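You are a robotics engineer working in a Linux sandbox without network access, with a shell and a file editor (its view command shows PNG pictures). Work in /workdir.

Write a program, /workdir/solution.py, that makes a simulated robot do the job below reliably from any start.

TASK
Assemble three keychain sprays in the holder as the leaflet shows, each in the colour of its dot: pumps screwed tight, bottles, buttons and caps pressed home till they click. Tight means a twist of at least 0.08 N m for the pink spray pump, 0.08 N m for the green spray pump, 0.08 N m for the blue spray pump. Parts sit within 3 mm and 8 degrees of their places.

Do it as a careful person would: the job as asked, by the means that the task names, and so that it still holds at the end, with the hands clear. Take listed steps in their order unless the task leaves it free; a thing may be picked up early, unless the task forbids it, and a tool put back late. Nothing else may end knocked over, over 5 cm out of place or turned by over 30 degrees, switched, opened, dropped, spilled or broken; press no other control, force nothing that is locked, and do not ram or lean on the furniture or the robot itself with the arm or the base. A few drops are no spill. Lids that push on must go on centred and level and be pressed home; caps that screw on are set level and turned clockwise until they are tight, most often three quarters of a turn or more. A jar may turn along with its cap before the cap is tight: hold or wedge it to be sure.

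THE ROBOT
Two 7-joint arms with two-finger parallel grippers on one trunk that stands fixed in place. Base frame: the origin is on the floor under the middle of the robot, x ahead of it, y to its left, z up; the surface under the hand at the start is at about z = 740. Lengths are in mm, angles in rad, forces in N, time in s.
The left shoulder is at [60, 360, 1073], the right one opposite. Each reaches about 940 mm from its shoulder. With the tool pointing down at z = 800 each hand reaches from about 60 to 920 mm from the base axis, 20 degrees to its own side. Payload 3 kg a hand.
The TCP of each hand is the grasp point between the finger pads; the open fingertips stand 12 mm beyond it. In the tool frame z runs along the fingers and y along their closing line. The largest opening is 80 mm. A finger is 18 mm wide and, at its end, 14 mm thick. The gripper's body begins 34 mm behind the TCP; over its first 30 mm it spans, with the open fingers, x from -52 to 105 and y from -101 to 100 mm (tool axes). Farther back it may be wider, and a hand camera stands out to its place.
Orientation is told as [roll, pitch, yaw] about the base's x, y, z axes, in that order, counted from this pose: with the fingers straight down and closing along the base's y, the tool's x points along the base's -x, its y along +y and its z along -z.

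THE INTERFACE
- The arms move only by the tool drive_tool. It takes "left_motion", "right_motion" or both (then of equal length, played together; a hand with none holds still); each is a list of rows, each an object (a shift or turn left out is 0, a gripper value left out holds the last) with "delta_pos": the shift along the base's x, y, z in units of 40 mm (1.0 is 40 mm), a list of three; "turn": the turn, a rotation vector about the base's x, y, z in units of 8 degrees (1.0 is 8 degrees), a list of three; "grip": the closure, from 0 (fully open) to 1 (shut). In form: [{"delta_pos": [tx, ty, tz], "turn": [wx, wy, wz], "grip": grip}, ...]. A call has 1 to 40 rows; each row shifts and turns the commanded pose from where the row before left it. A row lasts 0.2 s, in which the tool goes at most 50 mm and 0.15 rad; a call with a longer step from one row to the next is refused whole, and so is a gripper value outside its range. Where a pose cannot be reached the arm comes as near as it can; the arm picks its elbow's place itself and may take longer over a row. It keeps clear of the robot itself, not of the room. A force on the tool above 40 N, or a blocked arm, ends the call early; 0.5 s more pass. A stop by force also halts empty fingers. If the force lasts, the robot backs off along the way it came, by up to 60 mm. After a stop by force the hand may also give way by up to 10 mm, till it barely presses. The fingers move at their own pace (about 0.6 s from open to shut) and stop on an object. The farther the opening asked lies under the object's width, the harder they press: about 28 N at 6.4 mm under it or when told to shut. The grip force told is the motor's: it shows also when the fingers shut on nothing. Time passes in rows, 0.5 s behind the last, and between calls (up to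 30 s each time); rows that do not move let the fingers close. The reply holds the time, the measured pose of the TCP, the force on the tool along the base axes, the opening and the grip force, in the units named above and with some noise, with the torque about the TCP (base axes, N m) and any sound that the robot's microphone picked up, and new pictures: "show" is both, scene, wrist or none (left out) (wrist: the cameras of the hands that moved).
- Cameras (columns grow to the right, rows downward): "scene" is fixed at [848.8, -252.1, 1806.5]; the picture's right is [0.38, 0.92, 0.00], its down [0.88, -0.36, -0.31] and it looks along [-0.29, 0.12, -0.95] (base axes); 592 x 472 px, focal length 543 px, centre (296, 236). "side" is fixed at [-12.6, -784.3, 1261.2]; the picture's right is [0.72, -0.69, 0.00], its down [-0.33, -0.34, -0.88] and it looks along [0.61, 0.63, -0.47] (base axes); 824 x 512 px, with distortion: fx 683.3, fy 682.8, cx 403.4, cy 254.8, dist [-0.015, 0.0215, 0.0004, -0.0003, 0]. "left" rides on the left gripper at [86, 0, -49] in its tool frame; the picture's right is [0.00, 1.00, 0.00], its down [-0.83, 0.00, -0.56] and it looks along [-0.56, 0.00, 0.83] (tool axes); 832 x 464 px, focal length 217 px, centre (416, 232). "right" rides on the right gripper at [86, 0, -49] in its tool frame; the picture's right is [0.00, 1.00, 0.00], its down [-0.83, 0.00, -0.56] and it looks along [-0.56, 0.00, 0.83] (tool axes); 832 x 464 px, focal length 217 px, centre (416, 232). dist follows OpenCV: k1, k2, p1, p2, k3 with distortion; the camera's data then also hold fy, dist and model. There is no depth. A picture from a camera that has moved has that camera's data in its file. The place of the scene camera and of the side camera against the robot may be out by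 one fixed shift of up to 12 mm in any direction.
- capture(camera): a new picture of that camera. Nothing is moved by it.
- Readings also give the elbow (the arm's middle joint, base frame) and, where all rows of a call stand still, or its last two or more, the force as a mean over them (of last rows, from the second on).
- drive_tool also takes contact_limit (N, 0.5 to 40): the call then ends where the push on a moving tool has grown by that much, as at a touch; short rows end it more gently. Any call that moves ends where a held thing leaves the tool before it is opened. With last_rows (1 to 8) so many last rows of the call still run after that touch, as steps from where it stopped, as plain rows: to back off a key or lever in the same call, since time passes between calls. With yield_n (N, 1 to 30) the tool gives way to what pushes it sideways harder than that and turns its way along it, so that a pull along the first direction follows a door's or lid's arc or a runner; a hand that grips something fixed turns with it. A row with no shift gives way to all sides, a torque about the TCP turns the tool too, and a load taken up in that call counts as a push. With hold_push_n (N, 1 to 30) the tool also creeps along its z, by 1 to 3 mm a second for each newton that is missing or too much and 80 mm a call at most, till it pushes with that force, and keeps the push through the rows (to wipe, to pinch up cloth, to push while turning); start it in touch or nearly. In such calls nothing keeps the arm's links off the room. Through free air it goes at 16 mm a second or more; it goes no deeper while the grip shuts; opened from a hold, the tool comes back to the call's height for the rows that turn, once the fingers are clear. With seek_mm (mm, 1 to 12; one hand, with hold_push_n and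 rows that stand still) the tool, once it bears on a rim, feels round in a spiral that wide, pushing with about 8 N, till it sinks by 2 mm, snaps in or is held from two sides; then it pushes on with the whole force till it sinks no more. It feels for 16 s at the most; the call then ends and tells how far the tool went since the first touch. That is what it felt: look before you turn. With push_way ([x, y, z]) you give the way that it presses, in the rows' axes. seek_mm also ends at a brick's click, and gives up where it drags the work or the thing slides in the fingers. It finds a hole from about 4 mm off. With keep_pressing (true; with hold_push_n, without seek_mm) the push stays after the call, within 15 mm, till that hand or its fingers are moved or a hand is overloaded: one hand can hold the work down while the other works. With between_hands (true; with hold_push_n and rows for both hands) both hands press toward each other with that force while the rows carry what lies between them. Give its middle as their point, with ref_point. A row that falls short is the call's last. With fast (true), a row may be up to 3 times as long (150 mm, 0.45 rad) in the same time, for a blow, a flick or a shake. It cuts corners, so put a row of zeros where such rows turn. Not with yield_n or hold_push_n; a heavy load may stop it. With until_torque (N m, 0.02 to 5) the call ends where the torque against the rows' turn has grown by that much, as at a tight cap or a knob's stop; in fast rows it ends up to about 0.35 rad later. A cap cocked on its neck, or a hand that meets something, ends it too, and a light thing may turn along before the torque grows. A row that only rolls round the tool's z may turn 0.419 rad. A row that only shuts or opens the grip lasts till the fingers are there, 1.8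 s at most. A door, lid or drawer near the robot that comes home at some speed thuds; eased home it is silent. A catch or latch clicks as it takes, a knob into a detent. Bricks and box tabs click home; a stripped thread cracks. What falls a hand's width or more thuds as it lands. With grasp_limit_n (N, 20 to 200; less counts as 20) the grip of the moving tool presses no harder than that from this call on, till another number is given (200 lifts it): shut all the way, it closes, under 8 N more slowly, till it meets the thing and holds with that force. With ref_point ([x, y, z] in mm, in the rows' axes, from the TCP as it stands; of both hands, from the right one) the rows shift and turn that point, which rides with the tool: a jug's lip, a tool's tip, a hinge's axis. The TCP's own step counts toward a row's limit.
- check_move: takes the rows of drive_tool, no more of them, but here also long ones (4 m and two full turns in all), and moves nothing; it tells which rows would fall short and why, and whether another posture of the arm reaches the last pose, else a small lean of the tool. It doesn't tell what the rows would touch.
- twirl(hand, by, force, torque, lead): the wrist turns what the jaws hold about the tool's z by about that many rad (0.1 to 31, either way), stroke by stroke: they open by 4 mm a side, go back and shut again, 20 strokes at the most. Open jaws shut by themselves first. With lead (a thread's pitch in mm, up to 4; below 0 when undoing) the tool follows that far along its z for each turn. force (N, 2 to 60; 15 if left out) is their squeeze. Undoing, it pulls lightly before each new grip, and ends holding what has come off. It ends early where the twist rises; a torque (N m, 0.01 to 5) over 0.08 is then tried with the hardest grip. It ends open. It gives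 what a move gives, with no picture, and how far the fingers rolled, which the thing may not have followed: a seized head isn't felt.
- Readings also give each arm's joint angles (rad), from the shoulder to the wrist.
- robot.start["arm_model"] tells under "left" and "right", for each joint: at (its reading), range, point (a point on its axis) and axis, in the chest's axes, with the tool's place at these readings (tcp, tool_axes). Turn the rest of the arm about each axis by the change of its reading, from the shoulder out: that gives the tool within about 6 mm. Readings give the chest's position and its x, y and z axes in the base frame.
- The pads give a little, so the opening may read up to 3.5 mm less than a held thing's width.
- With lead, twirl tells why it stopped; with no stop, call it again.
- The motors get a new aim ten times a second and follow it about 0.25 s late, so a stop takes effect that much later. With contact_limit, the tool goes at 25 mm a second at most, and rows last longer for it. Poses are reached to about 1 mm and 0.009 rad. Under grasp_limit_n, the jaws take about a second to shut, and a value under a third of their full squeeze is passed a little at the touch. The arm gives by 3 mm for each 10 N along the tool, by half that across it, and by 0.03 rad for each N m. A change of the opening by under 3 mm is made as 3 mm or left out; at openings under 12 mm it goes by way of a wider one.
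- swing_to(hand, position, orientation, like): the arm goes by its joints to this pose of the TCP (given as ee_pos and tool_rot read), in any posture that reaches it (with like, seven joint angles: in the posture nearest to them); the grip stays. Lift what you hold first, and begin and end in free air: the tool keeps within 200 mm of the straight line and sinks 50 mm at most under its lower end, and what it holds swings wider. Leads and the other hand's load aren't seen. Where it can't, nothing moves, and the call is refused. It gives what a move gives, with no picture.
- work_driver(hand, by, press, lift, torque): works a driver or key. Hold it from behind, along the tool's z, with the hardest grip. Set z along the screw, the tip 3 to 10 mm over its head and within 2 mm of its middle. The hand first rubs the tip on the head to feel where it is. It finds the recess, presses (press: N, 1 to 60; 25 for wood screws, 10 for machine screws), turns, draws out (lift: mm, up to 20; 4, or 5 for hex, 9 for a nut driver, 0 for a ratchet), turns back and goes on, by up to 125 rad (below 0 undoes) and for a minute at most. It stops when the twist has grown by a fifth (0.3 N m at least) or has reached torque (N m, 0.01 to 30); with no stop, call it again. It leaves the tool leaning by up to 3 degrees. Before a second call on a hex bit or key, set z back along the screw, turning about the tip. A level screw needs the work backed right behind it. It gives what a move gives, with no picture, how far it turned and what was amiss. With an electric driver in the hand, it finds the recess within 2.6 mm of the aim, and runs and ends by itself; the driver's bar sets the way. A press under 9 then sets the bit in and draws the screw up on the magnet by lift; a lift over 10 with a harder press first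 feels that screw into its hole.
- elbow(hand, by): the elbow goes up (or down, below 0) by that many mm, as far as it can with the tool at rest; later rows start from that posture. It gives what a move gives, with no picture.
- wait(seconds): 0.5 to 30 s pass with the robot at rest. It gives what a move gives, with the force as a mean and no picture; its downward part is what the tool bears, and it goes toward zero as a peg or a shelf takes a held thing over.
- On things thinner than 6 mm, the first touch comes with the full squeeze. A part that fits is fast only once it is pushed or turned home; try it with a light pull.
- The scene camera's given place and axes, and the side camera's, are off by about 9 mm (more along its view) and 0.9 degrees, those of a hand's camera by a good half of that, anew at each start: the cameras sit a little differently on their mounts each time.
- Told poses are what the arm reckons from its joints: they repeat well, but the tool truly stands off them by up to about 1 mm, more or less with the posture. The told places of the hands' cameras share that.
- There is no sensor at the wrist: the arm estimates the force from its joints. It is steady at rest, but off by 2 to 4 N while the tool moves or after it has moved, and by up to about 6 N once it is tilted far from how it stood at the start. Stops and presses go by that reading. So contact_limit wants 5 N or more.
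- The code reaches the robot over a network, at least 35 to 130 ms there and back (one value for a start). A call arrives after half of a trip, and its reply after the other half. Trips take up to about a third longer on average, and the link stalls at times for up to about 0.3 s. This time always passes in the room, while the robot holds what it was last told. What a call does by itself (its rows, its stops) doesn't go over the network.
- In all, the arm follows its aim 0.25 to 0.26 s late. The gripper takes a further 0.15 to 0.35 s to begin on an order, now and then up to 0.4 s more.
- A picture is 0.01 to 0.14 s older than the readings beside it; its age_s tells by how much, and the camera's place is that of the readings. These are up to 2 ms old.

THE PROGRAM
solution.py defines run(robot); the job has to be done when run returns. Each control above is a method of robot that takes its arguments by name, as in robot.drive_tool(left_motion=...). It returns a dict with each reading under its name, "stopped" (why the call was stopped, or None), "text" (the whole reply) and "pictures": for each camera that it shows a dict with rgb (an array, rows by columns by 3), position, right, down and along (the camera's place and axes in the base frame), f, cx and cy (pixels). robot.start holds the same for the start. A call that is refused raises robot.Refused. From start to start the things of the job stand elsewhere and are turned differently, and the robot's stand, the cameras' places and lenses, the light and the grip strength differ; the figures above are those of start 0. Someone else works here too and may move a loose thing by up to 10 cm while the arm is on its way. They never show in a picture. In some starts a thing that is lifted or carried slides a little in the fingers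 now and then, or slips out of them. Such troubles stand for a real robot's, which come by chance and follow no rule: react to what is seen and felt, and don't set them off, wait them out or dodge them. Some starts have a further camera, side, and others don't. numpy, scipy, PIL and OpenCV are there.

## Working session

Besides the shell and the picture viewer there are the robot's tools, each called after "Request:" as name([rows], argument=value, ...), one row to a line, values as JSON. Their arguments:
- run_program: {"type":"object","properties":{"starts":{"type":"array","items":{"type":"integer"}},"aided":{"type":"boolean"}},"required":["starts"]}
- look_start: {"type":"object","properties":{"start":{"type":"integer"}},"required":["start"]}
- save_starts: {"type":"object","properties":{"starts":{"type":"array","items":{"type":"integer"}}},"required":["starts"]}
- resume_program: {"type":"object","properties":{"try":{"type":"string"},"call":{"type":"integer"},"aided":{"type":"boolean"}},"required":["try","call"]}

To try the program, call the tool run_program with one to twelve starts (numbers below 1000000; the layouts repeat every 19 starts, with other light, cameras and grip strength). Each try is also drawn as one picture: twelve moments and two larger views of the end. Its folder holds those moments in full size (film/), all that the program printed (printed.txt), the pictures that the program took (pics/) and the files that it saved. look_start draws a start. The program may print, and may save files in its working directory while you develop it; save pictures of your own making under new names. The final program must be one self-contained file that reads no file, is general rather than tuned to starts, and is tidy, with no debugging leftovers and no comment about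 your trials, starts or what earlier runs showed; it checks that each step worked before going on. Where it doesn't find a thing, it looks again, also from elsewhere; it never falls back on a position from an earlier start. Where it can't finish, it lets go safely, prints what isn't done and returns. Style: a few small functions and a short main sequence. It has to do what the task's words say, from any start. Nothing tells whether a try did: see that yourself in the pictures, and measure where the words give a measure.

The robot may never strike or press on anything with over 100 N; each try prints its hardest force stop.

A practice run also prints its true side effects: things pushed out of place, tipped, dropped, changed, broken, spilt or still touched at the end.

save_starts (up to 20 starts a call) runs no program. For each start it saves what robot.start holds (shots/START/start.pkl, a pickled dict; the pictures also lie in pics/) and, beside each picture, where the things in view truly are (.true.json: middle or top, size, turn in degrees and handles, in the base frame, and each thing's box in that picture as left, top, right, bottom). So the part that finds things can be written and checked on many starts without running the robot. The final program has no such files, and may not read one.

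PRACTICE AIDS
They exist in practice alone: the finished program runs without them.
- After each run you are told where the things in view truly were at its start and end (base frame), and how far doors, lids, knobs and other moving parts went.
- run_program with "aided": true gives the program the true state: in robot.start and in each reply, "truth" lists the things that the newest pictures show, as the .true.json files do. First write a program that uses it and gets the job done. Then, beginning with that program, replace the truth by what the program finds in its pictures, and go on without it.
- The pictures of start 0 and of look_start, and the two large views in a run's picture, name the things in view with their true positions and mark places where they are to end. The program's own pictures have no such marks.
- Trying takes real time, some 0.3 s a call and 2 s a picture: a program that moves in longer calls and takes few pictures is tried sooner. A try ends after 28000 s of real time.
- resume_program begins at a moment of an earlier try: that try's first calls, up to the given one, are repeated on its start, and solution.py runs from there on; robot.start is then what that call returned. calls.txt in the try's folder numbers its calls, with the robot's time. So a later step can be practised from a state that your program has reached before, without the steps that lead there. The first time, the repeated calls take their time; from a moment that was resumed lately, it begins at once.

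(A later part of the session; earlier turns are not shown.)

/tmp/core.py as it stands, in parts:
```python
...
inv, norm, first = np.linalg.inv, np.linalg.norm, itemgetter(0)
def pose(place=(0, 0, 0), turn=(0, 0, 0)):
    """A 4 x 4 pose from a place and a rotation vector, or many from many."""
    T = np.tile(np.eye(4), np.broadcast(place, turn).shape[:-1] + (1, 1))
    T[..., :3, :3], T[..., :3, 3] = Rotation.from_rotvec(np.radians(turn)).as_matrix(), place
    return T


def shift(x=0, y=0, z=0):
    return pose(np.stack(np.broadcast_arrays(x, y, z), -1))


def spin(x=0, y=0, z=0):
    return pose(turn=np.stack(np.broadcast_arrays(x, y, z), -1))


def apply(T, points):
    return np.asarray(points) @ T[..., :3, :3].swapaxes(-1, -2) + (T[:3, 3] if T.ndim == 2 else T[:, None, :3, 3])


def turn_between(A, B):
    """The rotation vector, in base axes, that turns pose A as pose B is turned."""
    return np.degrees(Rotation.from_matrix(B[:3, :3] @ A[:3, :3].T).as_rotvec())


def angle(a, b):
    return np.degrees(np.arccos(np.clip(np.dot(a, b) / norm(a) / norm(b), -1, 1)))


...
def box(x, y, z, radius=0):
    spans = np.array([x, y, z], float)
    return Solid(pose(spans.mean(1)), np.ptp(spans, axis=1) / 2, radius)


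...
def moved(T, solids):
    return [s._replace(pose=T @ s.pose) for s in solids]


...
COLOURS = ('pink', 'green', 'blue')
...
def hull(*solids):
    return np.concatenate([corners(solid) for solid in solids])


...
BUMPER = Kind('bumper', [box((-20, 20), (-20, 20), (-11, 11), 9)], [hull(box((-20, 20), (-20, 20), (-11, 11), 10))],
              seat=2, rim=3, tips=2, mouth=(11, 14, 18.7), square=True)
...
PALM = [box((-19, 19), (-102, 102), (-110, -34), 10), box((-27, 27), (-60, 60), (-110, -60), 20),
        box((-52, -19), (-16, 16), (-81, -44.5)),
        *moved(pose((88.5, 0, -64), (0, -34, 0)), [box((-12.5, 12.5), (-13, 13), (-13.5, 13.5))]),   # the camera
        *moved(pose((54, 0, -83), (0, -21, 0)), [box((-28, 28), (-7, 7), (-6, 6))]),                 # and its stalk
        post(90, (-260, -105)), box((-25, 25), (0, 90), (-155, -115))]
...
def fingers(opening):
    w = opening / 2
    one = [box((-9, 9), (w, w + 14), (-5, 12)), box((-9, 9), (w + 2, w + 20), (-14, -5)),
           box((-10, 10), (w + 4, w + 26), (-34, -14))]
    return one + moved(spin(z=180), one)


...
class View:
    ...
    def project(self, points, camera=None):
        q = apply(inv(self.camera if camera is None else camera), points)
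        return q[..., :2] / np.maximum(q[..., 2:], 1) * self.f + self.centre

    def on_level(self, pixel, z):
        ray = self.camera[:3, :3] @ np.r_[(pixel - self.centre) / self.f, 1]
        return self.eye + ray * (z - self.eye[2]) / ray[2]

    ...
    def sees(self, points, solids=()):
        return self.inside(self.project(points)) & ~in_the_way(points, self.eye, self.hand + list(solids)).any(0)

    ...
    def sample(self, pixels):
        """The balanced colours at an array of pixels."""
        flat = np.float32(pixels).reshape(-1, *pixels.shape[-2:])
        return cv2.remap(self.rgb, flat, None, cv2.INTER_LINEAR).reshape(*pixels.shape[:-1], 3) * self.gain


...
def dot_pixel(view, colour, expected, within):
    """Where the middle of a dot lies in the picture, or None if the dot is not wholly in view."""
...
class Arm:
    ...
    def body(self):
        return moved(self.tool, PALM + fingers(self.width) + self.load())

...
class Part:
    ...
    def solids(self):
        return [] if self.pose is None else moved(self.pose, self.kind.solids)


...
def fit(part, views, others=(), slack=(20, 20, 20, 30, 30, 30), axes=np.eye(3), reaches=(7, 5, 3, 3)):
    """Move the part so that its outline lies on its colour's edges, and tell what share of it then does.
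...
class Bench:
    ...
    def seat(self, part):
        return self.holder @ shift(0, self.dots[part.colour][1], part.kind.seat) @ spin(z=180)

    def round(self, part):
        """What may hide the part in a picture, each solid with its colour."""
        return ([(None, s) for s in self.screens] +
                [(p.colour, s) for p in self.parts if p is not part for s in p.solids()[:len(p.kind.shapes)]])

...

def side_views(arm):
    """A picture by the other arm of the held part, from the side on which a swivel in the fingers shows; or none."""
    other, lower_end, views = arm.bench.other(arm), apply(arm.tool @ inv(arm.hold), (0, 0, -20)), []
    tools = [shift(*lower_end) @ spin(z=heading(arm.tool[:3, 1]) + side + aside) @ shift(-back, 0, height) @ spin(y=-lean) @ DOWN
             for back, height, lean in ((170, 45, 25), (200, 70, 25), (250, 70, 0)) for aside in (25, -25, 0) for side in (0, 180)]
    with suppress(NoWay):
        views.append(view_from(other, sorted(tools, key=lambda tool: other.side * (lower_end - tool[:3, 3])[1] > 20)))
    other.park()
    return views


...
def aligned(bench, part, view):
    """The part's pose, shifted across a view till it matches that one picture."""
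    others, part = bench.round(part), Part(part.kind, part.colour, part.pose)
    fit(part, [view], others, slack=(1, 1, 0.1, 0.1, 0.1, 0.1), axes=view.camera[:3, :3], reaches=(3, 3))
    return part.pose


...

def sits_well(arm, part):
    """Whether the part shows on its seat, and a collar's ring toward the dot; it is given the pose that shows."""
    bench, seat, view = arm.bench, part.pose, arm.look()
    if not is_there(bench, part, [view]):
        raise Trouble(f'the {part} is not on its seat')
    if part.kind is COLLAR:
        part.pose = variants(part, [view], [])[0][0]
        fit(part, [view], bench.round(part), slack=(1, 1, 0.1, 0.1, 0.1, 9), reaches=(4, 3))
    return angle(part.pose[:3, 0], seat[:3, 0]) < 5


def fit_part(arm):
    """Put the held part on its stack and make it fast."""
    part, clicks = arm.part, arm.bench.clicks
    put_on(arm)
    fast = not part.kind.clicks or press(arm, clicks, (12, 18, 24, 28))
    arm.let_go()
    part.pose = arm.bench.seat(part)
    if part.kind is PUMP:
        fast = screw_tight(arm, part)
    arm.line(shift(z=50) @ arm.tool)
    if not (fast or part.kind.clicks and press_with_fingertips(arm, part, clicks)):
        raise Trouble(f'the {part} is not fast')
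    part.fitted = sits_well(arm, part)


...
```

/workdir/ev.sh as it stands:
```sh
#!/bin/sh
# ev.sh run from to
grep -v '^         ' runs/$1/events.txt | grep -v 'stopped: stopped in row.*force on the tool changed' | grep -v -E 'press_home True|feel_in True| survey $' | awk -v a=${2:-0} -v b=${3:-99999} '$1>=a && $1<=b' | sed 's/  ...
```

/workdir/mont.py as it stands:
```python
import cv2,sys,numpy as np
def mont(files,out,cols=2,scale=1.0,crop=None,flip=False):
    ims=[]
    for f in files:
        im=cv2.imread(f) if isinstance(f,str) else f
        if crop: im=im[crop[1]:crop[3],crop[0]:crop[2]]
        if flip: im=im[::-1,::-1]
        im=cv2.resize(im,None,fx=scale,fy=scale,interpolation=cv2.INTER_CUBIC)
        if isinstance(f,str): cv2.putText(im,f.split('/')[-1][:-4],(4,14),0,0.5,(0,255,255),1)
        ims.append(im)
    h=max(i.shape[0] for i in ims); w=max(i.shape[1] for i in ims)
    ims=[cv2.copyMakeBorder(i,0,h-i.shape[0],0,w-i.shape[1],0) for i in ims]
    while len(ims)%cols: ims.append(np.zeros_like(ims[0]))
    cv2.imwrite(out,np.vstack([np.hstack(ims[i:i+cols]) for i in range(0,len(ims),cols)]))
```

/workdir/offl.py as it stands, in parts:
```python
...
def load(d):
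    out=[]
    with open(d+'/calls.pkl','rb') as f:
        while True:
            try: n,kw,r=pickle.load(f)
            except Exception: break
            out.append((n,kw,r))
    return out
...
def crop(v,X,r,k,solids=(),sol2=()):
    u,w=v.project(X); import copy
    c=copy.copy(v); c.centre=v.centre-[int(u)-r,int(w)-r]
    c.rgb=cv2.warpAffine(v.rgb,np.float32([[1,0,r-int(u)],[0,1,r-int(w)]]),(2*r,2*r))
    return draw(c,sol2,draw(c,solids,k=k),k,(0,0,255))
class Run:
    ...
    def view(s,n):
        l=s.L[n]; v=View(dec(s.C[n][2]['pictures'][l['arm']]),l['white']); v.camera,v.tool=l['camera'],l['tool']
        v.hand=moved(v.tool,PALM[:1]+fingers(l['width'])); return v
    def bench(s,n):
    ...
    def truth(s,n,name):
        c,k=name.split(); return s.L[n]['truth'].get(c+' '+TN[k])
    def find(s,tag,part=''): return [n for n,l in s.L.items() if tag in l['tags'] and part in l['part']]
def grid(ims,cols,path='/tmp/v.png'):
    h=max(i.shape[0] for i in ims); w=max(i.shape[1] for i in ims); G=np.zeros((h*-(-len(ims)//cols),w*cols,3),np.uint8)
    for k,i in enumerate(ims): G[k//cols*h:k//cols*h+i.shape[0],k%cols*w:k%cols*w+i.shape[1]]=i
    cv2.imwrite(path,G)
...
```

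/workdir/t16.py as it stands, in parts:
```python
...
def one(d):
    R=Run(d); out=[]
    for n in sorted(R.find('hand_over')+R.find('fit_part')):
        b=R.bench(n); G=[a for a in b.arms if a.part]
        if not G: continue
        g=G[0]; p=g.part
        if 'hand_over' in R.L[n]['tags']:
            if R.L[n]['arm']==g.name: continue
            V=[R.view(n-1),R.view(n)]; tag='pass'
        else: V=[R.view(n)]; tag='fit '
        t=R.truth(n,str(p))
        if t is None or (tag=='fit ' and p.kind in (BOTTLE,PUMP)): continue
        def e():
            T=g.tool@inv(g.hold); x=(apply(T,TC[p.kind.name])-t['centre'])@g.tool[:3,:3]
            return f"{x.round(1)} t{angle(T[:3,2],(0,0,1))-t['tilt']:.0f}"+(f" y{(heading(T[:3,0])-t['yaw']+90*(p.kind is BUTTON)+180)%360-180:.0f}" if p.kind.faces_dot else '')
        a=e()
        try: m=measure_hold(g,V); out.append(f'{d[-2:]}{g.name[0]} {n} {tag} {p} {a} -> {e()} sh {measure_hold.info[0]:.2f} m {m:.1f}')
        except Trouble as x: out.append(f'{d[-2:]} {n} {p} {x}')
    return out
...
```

```bash
cd /workdir && export OMP_NUM_THREADS=1 OPENBLAS_NUM_THREADS=1 && cat > t28.py <<'E'
# dots seen in put_on / sits_well views, against the seated bumpers' truth
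from offl import *
from collections import defaultdict
S=defaultdict(list)
for d in sorted(glob.glob('runs/'+sys.argv[1]+'*')):
    R=Run(d); out=[]
    for n in sorted(R.find('fit_part')):
        b=R.bench(n); v=R.view(n); l=R.L[n]
        tag='sits' if 'sits_well' in l['tags'] else 'side' if 'side_views' in l['tags'] else 'own'
        bl=[s for p in b.parts for s in p.solids()[:len(p.kind.shapes)]]+[s for a in b.arms for s in a.body()[len(PALM):]]
        v.hand=v.hand+bl
        e=[]
        for c in COLOURS:
            X=apply(b.holder,b.dots[c]); px=dot_pixel(v,c,X,12)
            if px is not None: e.append((v.on_level(px,X[2])-X)[:2])
        B=[np.array(R.truth(n,c+' bumper')['centre'][:2])-b.seat(b.P[c+' bumper'])[:2,3] for c in COLOURS if b.P[c+' bumper'].fitted]
        kind=l['part'].split()[-1]
        S[tag,kind].append((len(e),*(np.mean(e,0)-np.mean(B,0) if e and len(B)==3 else (np.nan,np.nan))))
for k,v in sorted(S.items()):
    v=np.array(v); print(k,'dots',np.bincount(np.int_(v[:,0]),minlength=4),'mean',np.nanmean(v[:,1:],0),'sd',np.nanstd(v[:,1:],0),'max',np.nanmax(np.abs(v[:,1:])))
E
python t28.py 014 2>/dev/null; ./ev.sh 014_start38 140 158;  ./ev.sh 014_start45 80 145 | grep -v inspect
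```

```text
('own', 'bottle') dots [0 9 7 8] mean [-0.27 -0.24] sd [0.46 0.62] max 1.466244168672612
('own', 'bumper') dots [ 0  2  9 13] mean [nan nan] sd [nan nan] max nan
('own', 'button') dots [ 1  0  0 23] mean [-0.02  0.07] sd [0.55 0.47] max 1.261093743729172
('own', 'cap') dots [11  0  1 11] mean [-0.21 -0.11] sd [0.48 0.65] max 1.1243676819392951
('own', 'collar') dots [ 0  0  0 24] mean [-0.4  -0.39] sd [0.33 0.51] max 1.3579806293333332
('own', 'pump') dots [ 0  0  0 24] mean [-0.24 -0.12] sd [0.59 0.39] max 1.3248107297505005
('side', 'bottle') dots [14  8  1  0] mean [ 0.32 -1.03] sd [0.57 0.96] max 3.365996701206593
('side', 'pump') dots [23  0  0  1] mean [ 0.07 -0.4 ] sd [0. 0.] max 0.4002555888728712
('sits', 'bottle') dots [0 9 6 9] mean [-0.3  -0.32] sd [0.51 0.49] max 1.4447925347455466
('sits', 'bumper') dots [ 0  0  2 22] mean [nan nan] sd [nan nan] max nan
('sits', 'button') dots [ 1  0  0 22] mean [-0.09  0.04] sd [0.52 0.5 ] max 1.0027312761540468
('sits', 'cap') dots [11  0  1  3] mean [-0.4  -0.11] sd [0.4  0.71] max 1.327985447841622
('sits', 'collar') dots [ 0  0  0 24] mean [-0.41 -0.22] sd [0.31 0.52] max 1.3032063161892773
('sits', 'pump') dots [23  0  0  1] mean [-0.33  0.27] sd [0. 0.] max 0.3309101721076031
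 143 231 inspect pink bumper left share 0.71 err [0.3 -1.1 0.3] tilt 0/0 
 143 231 orient pink bumper True views 2 [0.61, 1.33] err [0.3 -1.1 0.3] tilt 0/0 
 151 240 take pink bumper left fit cost 0.2 w 38.8 
 153 242 measure_hold pink bumper left share 0.67 d(tool) [3.3 -0.2 -2.5] [-0.0 -1.1 0.0] err [0.4 -3.4 -1.9] tilt 1/0 
 156 246 lower pink bumper over 5.9 F [0.2 -1.2 0.1] 
 157 246 stopped: stopped in row 3 (left hand): it sank and bears again, or is held from
 83 133 orient pink bumper True views 2 [0.46, 1.4] err [0.3 -0.4 0.1] tilt 0/0 
 91 144 take pink bumper left fit cost 3.9 w 38.6 
 93 145 measure_hold pink bumper left share 0.68 d(tool) [2.9 -0.9 -2.7] [0.0 -0.6 0.0] err [0.4 -3.0 -2.7] tilt 1/0 
 96 149 lower pink bumper over 5.1 F [0.2 -1.6 2.0] 
 97 149 stopped: stopped in row 3 (left hand): it sank and bears again, or is held from
 100 157 fit_part DONE pink bumper err [2.0 -2.4 0.1] tilt 0/0 
 106 165 orient green bumper True views 2 [1.29, 0.35] err [-0.3 -0.2 0.1] tilt 0/0 
 114 174 take green bumper left fit cost 0.2 w 38.7 
 116 176 measure_hold green bumper left share 0.67 d(tool) [0.0 -0.0 -0.0] [0.0 0.0 0.0] err [-0.8 -0.1 -0.1] tilt 0/0 
 119 179 lower green bumper over 7.6 F [1.9 0.9 1.6] 
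 120 179 stopped: stopped in row 3 (left hand): it sank and bears again, or is held from
 123 186 fit_part DONE green bumper err [-0.1 -2.4 0.1] tilt 0/0 
 129 194 orient blue bumper True views 2 [0.34, 1.49] err [0.1 0.1 0.1] tilt 0/0 
 137 204 take blue bumper left fit cost 0.2 w 38.7 
 140 207 measure_hold blue bumper left share 0.66 d(tool) [2.8 -1.0 -2.5] [-0.0 -0.7 0.0] err [0.8 -2.6 -2.4] tilt 1/0 
 143 211 lower blue bumper over 4.4 F [-0.8 -1.0 1.9] 
 144 211 stopped: stopped in row 3 (left hand): it sank and bears again, or is held from
```

```bash
cd /workdir && export OMP_NUM_THREADS=1 OPENBLAS_NUM_THREADS=1 && cat > t29.py <<'E'
from offl import *
D=[]
for d in sorted(glob.glob('runs/014*')):
    R=Run(d)
    for n in R.find('put_on','bumper'):
        b=R.bench(n); g=[a for a in b.arms if a.part][0]; v=R.view(n); v.hand=v.hand+moved(g.tool,fingers(g.width))
        D.append((v,g.tool,g.tool@inv(g.hold),g.part.colour,np.array(R.truth(n,str(g.part))['centre'])))
for h,r,z in ((20,10,11),(20,12,11),(19.5,10,11),(19.5,10,10.5),(19.5,8,11),(19.25,10,11),(19.25,8,11),(19,8,11),(19,8,10.5)):
    BUMPER.shapes=[hull(box((-h,h),(-h,h),(-z,z),r))]; E=[]
    for v,tool,T,c,t in D:
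        p=Part(BUMPER,c,T); s=fit(p,[v],[],(3,1,3,.2,2,.2),tool[:3,:3],(5,3,3))
        E.append(np.r_[(p.pose[:3,3]-t)@tool[:3,:3],turn_between(T,p.pose)@tool[:3,1],s*10])
    print(h,r,z,np.median(E,0),np.std(E,0))
E
python t29.py
```

```text
20 10 11 [-2.16 -0.11  2.12  0.85  7.01] [0.7  0.55 0.6  0.58 0.21]
20 12 11 [-0.68 -0.09  0.88  2.14  6.76] [0.68 0.56 0.6  0.53 0.36]
19.5 10 11 [-0.31 -0.09  0.68  1.69  6.92] [0.69 0.55 0.63 0.58 0.37]
19.5 10 10.5 [ 0.13 -0.09  0.37  0.13  7.07] [0.69 0.56 0.62 0.57 0.26]
19.5 8 11 [-1.7  -0.11  1.98  0.21  6.75] [0.7  0.55 0.6  0.57 0.22]
19.25 10 11 [ 0.6  -0.1   0.05  2.04  6.79] [0.68 0.56 0.63 0.6  0.36]
19.25 8 11 [-0.65 -0.12  1.23  0.68  6.7 ] [0.71 0.56 0.62 0.6  0.23]
19 8 11 [ 0.2  -0.16  0.46  1.15  6.61] [0.7  0.56 0.61 0.62 0.23]
19 8 10.5 [ 0.54 -0.14  0.2  -0.53  6.78] [0.7  0.56 0.64 0.59 0.24]
```

```bash
cd /workdir && export OMP_NUM_THREADS=1 OPENBLAS_NUM_THREADS=1 && python cl.py 014_start42 712 738 "blue mini" | cut -c1-170; python - <<'E'
from offl import *
C=load('runs/014_start42'); print(C[717][2]['stopped']); print(C[726][2]['text'][:300])
E
grep -h -E "lower .* button|press.* z 8[67]" runs/014_start*/events.txt | awk '$3=="lower"{printf "%s ", $7} $3=="press"{printf "%s z%s | ", $4, $NF}' | fold -w 200
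```

```text
712 swing l to [541 25 911] [0 -0 -0] -> [541.3 24.8 910.9] [0 0 -0] F[2 -1 1] w11.9 T[536 25 802] t0 y178.0
713 capture left
714 swing l to [541 25 888] [-0 -0 -35] -> [541.3 24.4 888 ] [0 -0 -34] F[1 -2 2] w11.9 T[536 25 802] t0 y178.0
715 drive l 2r [-0.3 0.2 -6.6] contact=6 -> [541 24.4 881 ] [0 -0 -34] F[1 -1 1] w11.9 T[536 25 802] t0 y178.0
716 drive l 9r [-0 0.2 -16.6] contact=6 -> [541.4 24 875.2] [0 -0 -34] F[2 -1 1] w11.9 T[536 25 802] t0 y178.0 STOP
717 drive l 3r [0 0 0] hold_pu=8 seek_mm=4 -> [542.4 24.4 875 ] [-0 0 -34] F[-1 -2 8] w11.9 T[536 25 802] t0 y179.0
718 drive l 1r [0 0 4] -> [541.1 25.6 875.4] [-0 0 -35] F[1 -2 2] w11.9 T[535 25 802] t1 y179.0
719 drive l 1r [-1.5 -0.1 0 ] -> [540.1 25.8 875.6] [-0 0 -35] F[1 -1 3] w11.9 T[535 25 803] t1 y179.0
720 drive l 6r [-0.5 -0.3 -11.2] contact=6 -> [540.5 24.9 875.2] [-0 0 -35] F[-0 -2 2] w11.9 T[535 25 802] t0 y179.0 STOP
721 drive l 1r [0 0 4] -> [539.6 25.5 878.5] [-0 0 -35] F[1 -1 0] w11.9 T[535 25 802] t0 y179.0
722 drive l 1r [2.8 -1.9 0 ] -> [542.7 24 879 ] [-0 0 -35] F[-1 -2 -0] w11.9 T[535 25 802] t0 y179.0
723 drive l 8r [-0.3 -0.4 -14.6] contact=6 -> [543.5 22.7 868.4] [0 0 -35] F[0 -1 -1] w11.9 T[535 25 802] t0 y179.0 STOP
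724 drive l 6r [0 0 0] hold_pu=12 -> [544.1 22.3 867.9] [0 -0 -35] F[-1 0 13] w11.9 T[536 24 802] t1 y179.0
725 drive l 6r [0 0 0] hold_pu=18 -> [544.2 22 867.8] [0 -0 -35] F[-1 1 17] w11.9 T[536 24 802] t1 y179.0
726 drive l 6r [0 0 0] hold_pu=24 -> [545 21.9 867.3] [0 -0 -35] F[0 -1 21] w11.9 T[536 24 802] t1 y179.0heard: pop
727 drive l 6r [0 0 0] hold_pu=28 -> [545.5 21.4 866.6] [0 -0 -35] F[-0 -1 28] w12.0 T[536 24 802] t0 y178.0
728 drive l 1r grip 24 grasp_l=200 -> [545.4 21.6 867.1] [0 -0 -35] F[1 -1 2] w24.0 T[536 24 802] t0 y178.0heard: thud
729 drive l 3r [0 0 50] -> [542.3 23.6 902 ] [0 0 -35] F[1 -1 -1] w24.0 T[536 24 802] t0 y178.0
730 drive l 1r grip 0 grasp_l=200 -> [542.4 23.6 902 ] [0 0 -35] F[1 -1 -1] w0.0 T[536 24 802] t0 y178.0
731 drive l 1r [-1.6 1.1 -7 ] -> [541.4 24.3 895.5] [-0 -0 -35] F[2 -3 -0] w0.0 T[536 24 802] t0 y178.0
732 drive l 1r [-0.6 0.4 -3.5] contact=6 -> [540.3 25.4 892 ] [-0 -0 -35] F[2 -4 -1] w0.0 T[536 24 802] t0 y178.0
733 drive l 9r [0.5 -0.7 -17 ] contact=6 -> [541.4 24.4 874.7] [0 0 -35] F[0 -3 1] w0.0 T[536 24 802] t0 y178.0
734 drive l 6r [0 0 0] hold_pu=16 -> [542.9 23.1 872.5] [0 -0 -35] F[-1 1 19] w0.0 T[537 24 802] t1 y178.0
735 drive l 6r [0 0 0] hold_pu=24 -> [542.9 22.6 872.3] [0 -0 -35] F[-2 2 27] w0.0 T[537 23 802] t1 y178.0
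736 drive l 6r [0 0 0] hold_pu=32 REF
737 drive l 1r grip 14 grasp_l=200 -> [543.4 22.2 874.4] [0 -0 -35] F[2 -0 4] w14.0 T[534 22 804] t5 y178.0
738 drive l 5r [-0.3 0 60 ] -> [541.1 24.4 920.2] [0 -0 -35] F[2 0 1] w14.0 T[536 24 804] t0 y178.0
None
time_s: 1267.2
left_ee_pos: [545.0, 21.9, 867.3]
left_tool_rot: [0.002, -0.007, -0.604]
left_contact_force: [0.4, -0.6, 20.9]
left_mean force: [-0.54, -0.01, 22.77]
left_ft_torque: [-0.07, 0.22, 0.13]
left_grip_width: 11.9
left_gripper_force: 43.8
left_joint angles: [0.497, 0.419, 0.112, 2.072, -0.0
-0.3 0.1 -0.1 True z869.5 | 0.9 6.4 True z869.8 | 0.2 True z869.6 | True z868.1 | True z868.5 | True z869.7 | -0.0 -0.4 0.2 True z869.1 | -0.0 True z868.8 | 0.3 True z869.2 | True z874.0 | True z869.2
 | True z868.7 | -0.1 0.2 True z869.5 | 0.5 True z867.5 | 5.8 5.8 -1.0 False z866.1 | -1.4 -1.8 7.2 7.2 7.1 7.2 7.1 2.4 True z869.2 | -0.1 True z869.4 | -0.0 True z869.6 | -0.0 True z868.3 | True z869
.3 | True z869.2 | 1.2 -1.5 True z868.7 | 0.9 True z868.7 | -1.1 0.2 True z869.4 | -1.8 True z867.2 | 0.0 1.0 True z867.8 | True z868.0 | 0.3 -0.9 True z868.2 | -1.2 -0.6 True z869.1 | 0.3 0.6 True z8
69.0 | True z868.1 | True z869.4 | True z868.3 | -0.5 -0.1 True z868.7 | 1.0 True z873.5 | -1.8 True z868.5 | True z868.5 | True z869.6 | True z868.1 | 
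```

```bash
cd /workdir && grep -h -E "orient .* (cap|button)" runs/014_start*/events.txt | sed 's/  */ /g' | grep -v "tilt [0-3]/[0-3] " | cut -c1-130; for s in 45 53; do ./ev.sh 014_start$s 600 | grep -E " cap|TROUBLE" | grep -v -E "lower|inspect|orient"; done | cut -c1-130
```

```text
 646 1122 orient green button True views 3 [0.07, 0.66] err [-0.9 -0.4 0.8] tilt 90/90 yaw 152/64.0 
 715 1220 orient blue button True views 3 [-0.0, 0.01, -0.04] 
 787 1316 orient blue cap True views 2 [-0.02, 0.01] 
 626 1101 orient blue button True views 3 [-0.04, 0.01, -0.04] 
 704 1212 orient blue cap True views 2 [0.03, 0.21] 
 699 1214 orient blue button True views 2 [0.0, 0.03] 
 777 1348 orient blue button True views 2 [-0.04] 
 819 1418 orient blue button True views 2 [-0.05] 
 843 1458 orient blue button True views 2 [0.54, 0.04] 
 882 1511 orient blue button True views 2 [0.02, 0.01] 
 928 1588 orient pink cap True views 3 [0.05] err [-0.6 0.9 0.0] tilt 90/90 
 641 1102 orient blue button True views 3 [0.0, 0.0, -0.04] 
 703 1192 orient blue cap True views 5 [-0.1, -0.1, -0.09] 
 840 1410 orient blue cap False views 7 [-0.02, -0.22, 0.12, -0.13, -0.13, 0.17, -0.11] 
 875 1465 orient blue cap False views 7 [-0.13, -0.14, 0.05, -0.19, 0.02, -0.02, -0.11] 
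 909 1514 orient blue cap True views 7 [-0.2, 0.04, 0.1, -0.15, -0.13, 0.12, -0.01] 
 678 1128 orient blue button True views 5 [0.02, 0.64, 1.05] 
 718 1184 orient blue button True views 3 [-0.0, -0.03, -0.01] 
 787 1285 orient green cap True views 5 [-0.15, -0.13] err [0.8 -0.3 -0.7] tilt 90/90 
 926 1508 orient green cap False views 7 [-0.08, -0.15, 0.04, -0.12, -0.18, 0.06, -0.14] err [0.9 -0.3 -0.7] tilt 0/180 
 959 1558 orient green cap False views 7 [-0.21, 0.02, 0.02, -0.1, -0.31, -0.19, 0.06] err [0.9 -0.4 -0.7] tilt 0/180 
 993 1607 orient green cap False views 7 [0.01, 0.23, 0.22, 0.15, 0.1, 0.09, 0.17] err [0.4 -0.5 -0.7] tilt 180/180 
1026 1655 orient green cap False views 7 [-0.2, 0.05, 0.02, -0.15, -0.28, -0.17, 0.06] err [1.1 -0.3 -0.7] tilt 0/180 
 622 1066 orient green button True views 2 [1.54, -0.02] err [-0.9 0.5 0.6] tilt 90/90 yaw 3/-88.0 
 717 1217 orient blue button False views 7 [0.04, -0.02, 0.0, 0.0, 0.05, 0.0, -0.01] cpu 3.7
 742 1256 orient blue button True views 2 [0.02, -0.02] 
 822 1370 orient blue cap True views 2 [0.38, 0.09] 
 812 1392 orient blue button True views 4 [-0.01, 0.02, 0.02, -0.01] 
 893 1506 orient blue cap True views 2 [0.19, 0.1] 
 676 1152 take green cap right fit cost 0.2 w 21.1 
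 679 1155 measure_hold green cap right share 0.62 d(tool) [-0.0 0.0 0.0] [0.0 -0.0 -0.0] err [-0.0 -0.5 -0.5] tilt 0/0 
 686 1166 fit_part DONE green cap err [-1.1 0.6 0.1] tilt 0/0 
 712 1205 take blue cap right pass cost 2.2 w 20.8 
 721 1218 measure_hold blue cap right share 0.61 d(tool) [0.2 -0.9 0.5] [-0.0 -0.5 -0.0] 
 729 1229 hand_over blue cap to left w 21.0 
 732 1233 measure_hold blue cap left share 0.62 d(tool) [0.0 -0.0 -0.0] [-0.0 0.0 -0.0] 
 755 1270 measure_hold blue cap left share 0.63 d(tool) [-0.0 -0.0 0.0] [-0.0 -0.0 0.0] 
 777 1308 TROUBLE the blue cap does not go on
 848 1422 take blue cap left move cost 0.3 w 21.8 
 883 1476 take blue cap left move cost 0.3 w 21.4 
 917 1525 take blue cap left fit cost 0.2 w 21.4 
 920 1528 measure_hold blue cap left share 0.64 d(tool) [-0.0 -0.0 0.0] [-0.0 0.0 -0.0] 
 943 1566 measure_hold blue cap left share 0.63 d(tool) [-0.0 0.0 0.0] [-0.0 0.0 -0.0] 
 965 1604 TROUBLE the blue cap does not go on
1021 1686 take pink cap right fit cost 2.3 w 21.1 
1023 1688 measure_hold pink cap right share 0.66 d(tool) [0.0 0.0 0.0] [0.0 0.0 0.0] err [-0.8 -0.7 -0.2] tilt 0/2 
1030 1698 fit_part DONE pink cap err [-2.0 1.6 0.1] tilt 0/0 
 604 1014 TROUBLE the green button is not where it was
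 760 1248 take pink cap right fit cost 1.0 w 21.3 
 763 1250 measure_hold pink cap right share 0.64 d(tool) [-0.0 0.0 0.0] [0.0 0.0 0.0] err [0.7 -0.4 -1.5] tilt 0/0 
 770 1260 fit_part DONE pink cap err [0.8 -1.0 -0.7] tilt 0/0 
 796 1299 take green cap right pass cost 2.2 w 20.8 
 804 1310 measure_hold green cap right share 0.58 d(tool) [-2.5 0.5 1.4] [-0.0 -0.6 -0.0] err [1.1 -1.1 -1.1] tilt 46/135 
 812 1322 hand_over green cap to left w 20.8 
 815 1325 measure_hold green cap left share 0.64 d(tool) [0.0 -0.0 -0.0] [0.0 -0.0 -0.0] err [0.5 -0.1 -0.2] tilt 0/179 
 838 1363 measure_hold green cap left share 0.63 d(tool) [0.0 -0.0 0.0] [0.0 0.0 0.0] err [0.9 -0.5 0.3] tilt 0/179 
 860 1401 TROUBLE the green cap does not go on
 934 1521 take green cap left move cost 0.3 w 21.3 
 967 1569 take green cap left move cost 0.3 w 21.3 
1001 1617 take green cap left move cost 0.3 w 21.6 
1034 1666 take green cap left move cost 0.3 w 21.3 
```

```bash
cd /workdir && export OMP_NUM_THREADS=1 OPENBLAS_NUM_THREADS=1 && cat > t30.py <<'E'
from offl import *
ims=[]
def add(d,part,lo,hi,tag='pick',k=99):
    R=Run(d); c=0
    for n in R.find(tag,part):
        if lo<=n<=hi and c<k and (tag!='pick' or 'take' not in R.L[n]['tags']):
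            l=R.L[n]; v=R.view(n); T=l['poses'][part][0]
            if T is None:
                h=[x for x in l['holds'].values() if x[0]==part][0]; T=h[2]@inv(h[1])
            r=int(24*v.f/norm(v.eye-T[:3,3])*1.1); im=crop(v,T[:3,3],r,6); im=cv2.resize(im,(180,180))
            im=np.uint8(np.clip(im*(170/np.quantile(im,.9)),0,255))
            cv2.putText(im,f'{d[-2:]} {n}',(2,12),0,.4,(0,255,255)); ims.append(im); c+=1
add('014_start53','green cap',770,790); add('014_start53','green cap',800,816,'measure_hold') ; add('014_start53','green cap',800,805,'hand_over'); add('014_start53','green cap',812,816,'put_on'); add('014_start53','green cap',900,926,k=5)
add('014_start42','pink cap',915,930); add('014_start42','pink cap',940,945,'hand_over'); add('014_start42','pink cap',953,956,'put_on')
add('014_start45','blue cap',680,704); add('014_start45','blue cap',715,722,'hand_over'); add('014_start45','blue cap',730,733,'put_on')
add('014_start53','pink cap',740,760); add('014_start53','pink cap',761,764,'put_on'); add('014_start45','green cap',660,676); add('014_start45','green cap',677,680,'put_on'); add('014_start38','blue cap',770,790); add('014_start38','blue cap',790,800,'put_on')
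grid(ims,8)
E
python t30.py
```

```text
(no output)
```

View /tmp/v.png

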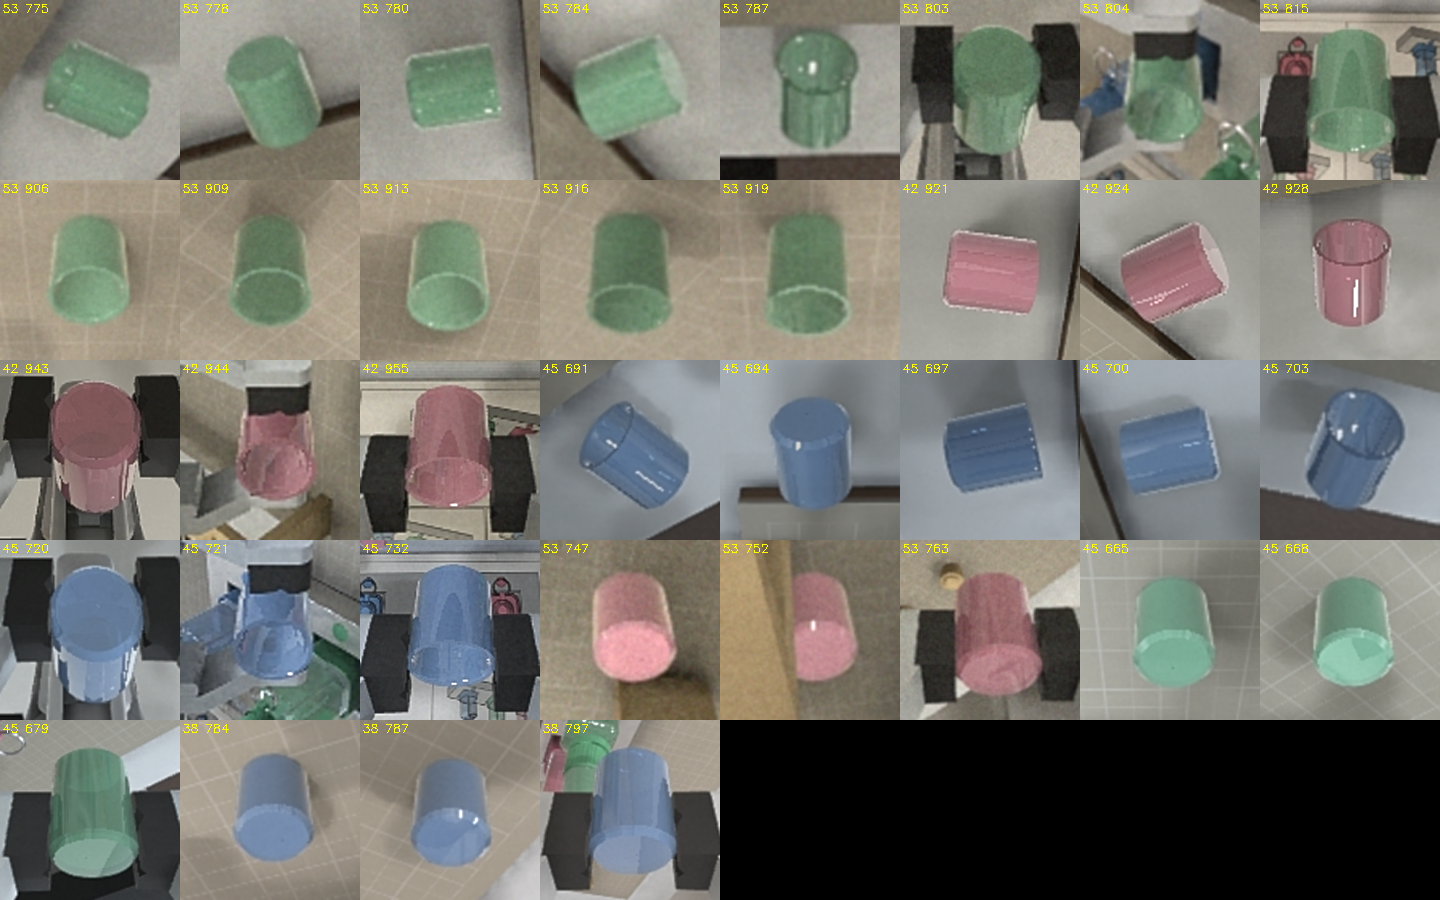

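```bash
cd /workdir && export OMP_NUM_THREADS=1 OPENBLAS_NUM_THREADS=1 && cat > t31.py <<'E'
# unevenness of a cap's ends
from offl import *
from multiprocessing import Pool
def one(d):
    R=Run(d); out=[]; s=d[-2:]
    for n,l in sorted(R.L.items()):
        if 'cap' not in l['part'] or 'pick' not in l['tags'] or 'take' in l['tags']: continue
        nx=next((m for m in sorted(R.L) if m>n and 'take' in R.L[m]['tags']),None)
        if nx is None or R.L[nx]['part']!=l['part']: continue
        b=R.bench(nx); p=b.P[l['part']]; v=R.view(n)
        lying=abs(p.pose[2,2])<.5
        if lying and d[5:8]=='014': p.pose=p.pose@spin(x=180*(s in('42','45','53')))
        elif not lying:
            down=(s=='53' and n>860) or (s=='45' and 780<n<920)
            p.pose=shift(*p.pose[:3,3])@spin(x=180*down)
        T=aligned(b,p,v); ring=spin(z=np.arange(0,360,15))[:,:3,0]
        for sign in (1,-1):
            pts=apply(T,np.array([ring*r+(0,0,-12*sign) for r in np.arange(1,8.1,1)]))
            facing=np.cos(np.radians(angle(v.eye-pts[0].mean(0),-sign*T[:3,2])))
            if facing>.4 and v.sees(pts.reshape(-1,3),[x for _,x in b.round(p)]).all():
                L=np.log(v.sample(v.project(pts)).mean(-1)+8)
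                sm=np.log(cv2.GaussianBlur(v.rgb.astype(np.float32),(0,0),1).mean(-1)+8); px=np.float32(v.project(pts)); L2=cv2.remap(sm,px,None,cv2.INTER_LINEAR)
                out.append((('lying' if lying else 'stand'),'open' if sign>0 else 'shut',s,n,facing,norm(v.eye-T[:3,3]),np.diff(np.quantile(L[:7],(.1,.9)))[0],L2[:7].std()))
    return out
if __name__=='__main__':
  with Pool(2,maxtasksperchild=1) as P: O=sum(P.map(one,sorted(glob.glob('runs/01[24]*'))),[])
  for k in product(('lying','stand'),('open','shut')):
    X=[o for o in O if o[:2]==k]
    if k[0]=='lying': print(k,' | '.join(f'{o[2]}:{o[3]} f{o[4]:.2f} d{o[5]:.0f} {o[6]:.2f} {o[7]:.3f}' for o in X))
    else: print(k,len(X),np.quantile([o[6] for o in X],(0,.1,.5,.75,.9,1)),np.quantile([o[7]*10 for o in X],(0,.1,.5,.75,.9,1)))
E
python t31.py
```

```text
('lying', 'open') 20:115 f0.56 d127 0.10 0.054 | 42:928 f0.59 d124 0.09 0.040 | 45:691 f0.43 d121 0.12 0.062 | 45:703 f0.75 d157 0.13 0.076 | 53:787 f0.76 d169 0.33 0.127
('lying', 'shut') 20:118 f0.56 d126 0.09 0.067 | 45:694 f0.63 d121 0.01 0.004 | 53:778 f0.58 d135 0.04 0.013 | 56:173 f0.81 d128 0.43 0.144
('stand', 'open') 49 [0.05 0.07 0.13 0.15 0.18 0.2 ] [0.15 0.19 0.49 0.56 0.62 0.7 ]
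('stand', 'shut') 41 [0.01 0.02 0.03 0.04 0.06 0.1 ] [0.03 0.06 0.1  0.15 0.26 0.34]
```

```bash
cd /workdir && export OMP_NUM_THREADS=1 OPENBLAS_NUM_THREADS=1 && cat > t32.py <<'E'
from offl import *
from multiprocessing import Pool
def one(d):
    R=Run(d); out=[]; s=d[-2:]
    for n,l in sorted(R.L.items()):
        if l['part'].split()[-1] not in('button','bumper') or 'pick' not in l['tags'] or 'take' in l['tags']: continue
        nx=next((m for m in sorted(R.L) if m>n and 'take' in R.L[m]['tags']),None)
        if nx is None or R.L[nx]['part']!=l['part']: continue
        b=R.bench(nx); p=b.P[l['part']]; v=R.view(n); end,hole,lip=p.kind.mouth
        T=aligned(b,p,v); ring=spin(z=np.arange(0,360,15))[:,:3,0]; ring /= np.abs(ring).max(1, keepdims=True) ** (0.8 * p.kind.square)
        for sign in (1,-1):
            pts=apply(T,np.array([ring*r+(0,0,end*sign) for r in np.linspace(.15,1,7)*lip]))
            facing=np.cos(np.radians(angle(v.eye-pts[0].mean(0),sign*end*T[:3,2])))
            if facing>.4 and v.sees(pts.reshape(-1,3),[x for _,x in b.round(p)]).all():
                L=np.log(v.sample(v.project(pts)).mean(-1)+8)
                light=np.log(v.sample(v.project(apply(T,np.array([ring*r+(0,0,end*sign) for r in (lip,hole,.65*hole,.3*hole)])))).mean(-1)+8)
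                out.append((p.kind.name,'open' if sign>0 else 'shut',s,n,np.diff(np.quantile(L,(.1,.9)))[0],np.quantile(light[0], 0.3) - np.quantile(light[1:], 0.12)))
    return out
if __name__=='__main__':
  with Pool(2,maxtasksperchild=1) as P: O=sum(P.map(one,sorted(glob.glob('runs/01[34]*'))),[])
  for k in product(('button','bumper'),('open','shut')):
    X=[o for o in O if o[:2]==k]
    if X: print(k,len(X),'spread',np.quantile([o[4] for o in X],(0,.1,.5,.75,.9,1)),'darker',np.quantile([o[5] for o in X],(0,.1,.5,.75,.9,1)))
  print([(o[2],o[3],round(o[4],2),round(o[5],2)) for o in O if o[:2]==('button','open') or o[1]=='shut' and o[4]>.13])
E
python t32.py | sed 's/np.float64//g'; ./ev.sh 014_start56 0 300 | grep -v -E "orient|lower|measure" | cut -c1-110
```

```text
('button', 'open') 10 spread [0.08 0.09 0.52 0.82 1.26 1.74] darker [-0.04 -0.02  0.3   0.66  1.08  1.53]
('button', 'shut') 125 spread [0.02 0.03 0.05 0.11 0.18 0.84] darker [-0.16 -0.03  0.    0.01  0.03  0.5 ]
('bumper', 'open') 115 spread [0.48 0.56 0.91 1.24 1.38 1.55] darker [0.2  0.4  0.85 1.24 1.34 1.58]
[('19', 129, (0.09), (0.0)), ('19', 176, (0.12), (0.06)), ('19', 207, (0.21), (-0.0)), ('23', 100, (0.33), (-0.04)), ('23', 105, (0.32), (-0.16)), ('31', 57, (0.32), (-0.03)), ('31', 63, (0.19), (-0.12)), ('35', 84, (0.14), (0.04)), ('38', 86, (0.08), (0.01)), ('38', 618, (0.16), (0.04)), ('38', 641, (0.17), (-0.07)), ('38', 644, (0.85), (0.65)), ('38', 683, (0.16), (0.08)), ('38', 715, (0.17), (0.04)), ('39', 598, (0.22), (0.07)), ('39', 626, (0.2), (0.04)), ('42', 699, (0.16), (-0.02)), ('42', 774, (0.2), (0.03)), ('42', 816, (0.15), (-0.07)), ('42', 840, (0.72), (0.53)), ('42', 843, (0.22), (0.01)), ('45', 641, (0.17), (0.04)), ('48', 725, (0.22), (0.03)), ('48', 767, (0.2), (0.07)), ('53',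 112, (0.13), (-0.02)), ('53', 115, (0.84), (0.5)), ('53', 665, (0.15), (-0.02)), ('53', 668, (0.75), (0.67)), ('53', 678, (1.21), (1.04)), ('54', 90, (0.21), (0.1)), ('54', 593, (0.16), (0.03)), ('54', 619, (1.74), (1.53)), ('54', 622, (0.18), (0.01)), ('54', 660, (0.16), (0.05)), ('54', 694, (0.13), (0.02))]
 38 66 inspect green bottle left share 0.82 err [-0.7 0.9 0.1] tilt 90/90 
 46 78 take green bottle left move cost 1.3 w 14.1 
 52 87 set_down left 
 63 106 inspect pink pump right share 0.71 err [0.8 1.0 0.1] tilt 90/90 
 74 121 take pink pump right move cost 2.2 w 1.1 
 82 132 set_down right 
 91 144 inspect green pump right share 0.69 err [2.6 0.6 0.1] tilt 90/90 
 99 159 TROUBLE the fingers missed the green pump
 142 234 inspect green pump right share 0.46 err [6.2 28.3 1.1] tilt 90/88 
 152 252 take green pump right move cost 2.1 w 21.4 
 162 270 set_down right 
 173 285 inspect green cap right share 0.49 err [192.2 208.3 -2.2] tilt 72/0 
 181 297 take green cap right move cost 2.2 w 22.6 
 190 313 set_down right 
 197 324 inspect pink bumper right share 0.83 err [0.6 0.2 0.1] tilt 0/0 
 205 332 take pink bumper right fit cost 0.5 w 38.5 
 213 340 fit_part DONE pink bumper err [0.7 0.6 0.1] tilt 0/0 
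 221 353 inspect green bumper left share 0.66 err [0.1 0.6 0.1] tilt 0/0 
 230 365 take green bumper left fit cost 0.2 w 38.5 
 238 373 fit_part DONE green bumper err [0.9 -0.4 0.1] tilt 0/0 
 247 387 TROUBLE the blue bumper is not where it was
 285 448 inspect blue bumper right share 0.82 err [0.5 0.5 0.1] tilt 0/0 
 293 458 take blue bumper right fit cost 0.2 w 38.5 
```

```bash
cd /workdir && export OMP_NUM_THREADS=1 OPENBLAS_NUM_THREADS=1 && python cl.py 014_start56 93 101 "green spray pump" | cut -c1-150; grep -E "^  +green (pump|cap)|survey" runs/014_start56/events.txt | sed 's/  */ /g'; python - <<'E'
from offl import *
R=Run('014_start56'); ims=[]
for n in [m for m in R.L if 85<=m<=100]+[m for m in R.L if 135<=m<=182]:
    l=R.L[n]; v=R.view(n); b=R.bench(n); p=b.P[l['part']]
    im=crop(v,p.pose[:3,3],90,2,p.solids()); cv2.putText(im,f'{n} {p}',(2,12),0,.5,(0,255,255)); ims.append(im)
grid(ims[:12],4)
E
```

```text
93 swing r to [755 -184 874] [4 -1 103] -> [754.9 -183.6 873.8] [4 -1 102] F[-1 1 0] w80.0 T[743 -208 760] t90 y178.0
94 swing r to [760 -175 877] [1 7 7] -> [760.7 -174.7 876.7] [1 7 7] F[-1 1 -0] w80.0 T[743 -208 760] t90 y178.0
95 swing r to [760 -175 810] [1 7 7] -> [759.9 -175.1 810.5] [1 7 7] F[-1 1 1] w80.0 T[743 -208 760] t90 y178.0
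96 capture right
97 drive r 1r [-3.7 -0.4 -12.6] -> [756.7 -175.5 797.7] [1 7 5] F[-1 0 1] w80.0 T[743 -208 760] t90 y178.0
98 drive r 7r [-4.8 0.2 -32.5] contact=7 -> [751.3 -175.3 764.6] [1 7 5] F[-1 1 3] w80.0 T[743 -208 760] t90 y178.0
99 drive r 1r grip 0 grasp_l=200 -> [751.1 -175.2 764.8] [1 8 5] F[0 1 1] w0.0 T[734 -196 759] t88 y-148.0
100 drive r 1r grip 14 grasp_l=200 -> [751.1 -175.2 764.7] [1 8 5] F[0 1 1] w13.9 T[734 -196 759] t88 y-148.0
101 drive r 6r [8.2 -0.4 59.4] -> [759.7 -176 824.5] [1 8 5] F[-2 1 -1] w13.9 T[734 -196 759] t88 y-148.0
 31 47 survey 
 green pump [746 -183 759] err [2.2 0.5 -1.0] tilt 90/90
 green cap [737 -153 759] err [1.2 -0.2 -0.6] tilt 2/0
 135 215 survey 
 green pump [729 -144 760] err [-1.0 27.1 1.7] tilt 91/88
 green cap [724 -171 761] err [-3.8 -29.2 0.6] tilt 28/0
 280 436 survey 
 green pump [498 -211 758] err [1.7 0.8 -1.7] tilt 89/87
 green cap [534 -379 758] err [2.1 -0.2 -1.6] tilt 0/0Traceback (most recent call last):
  File "<stdin>", line 4, in <module>
KeyError: 'None'
```

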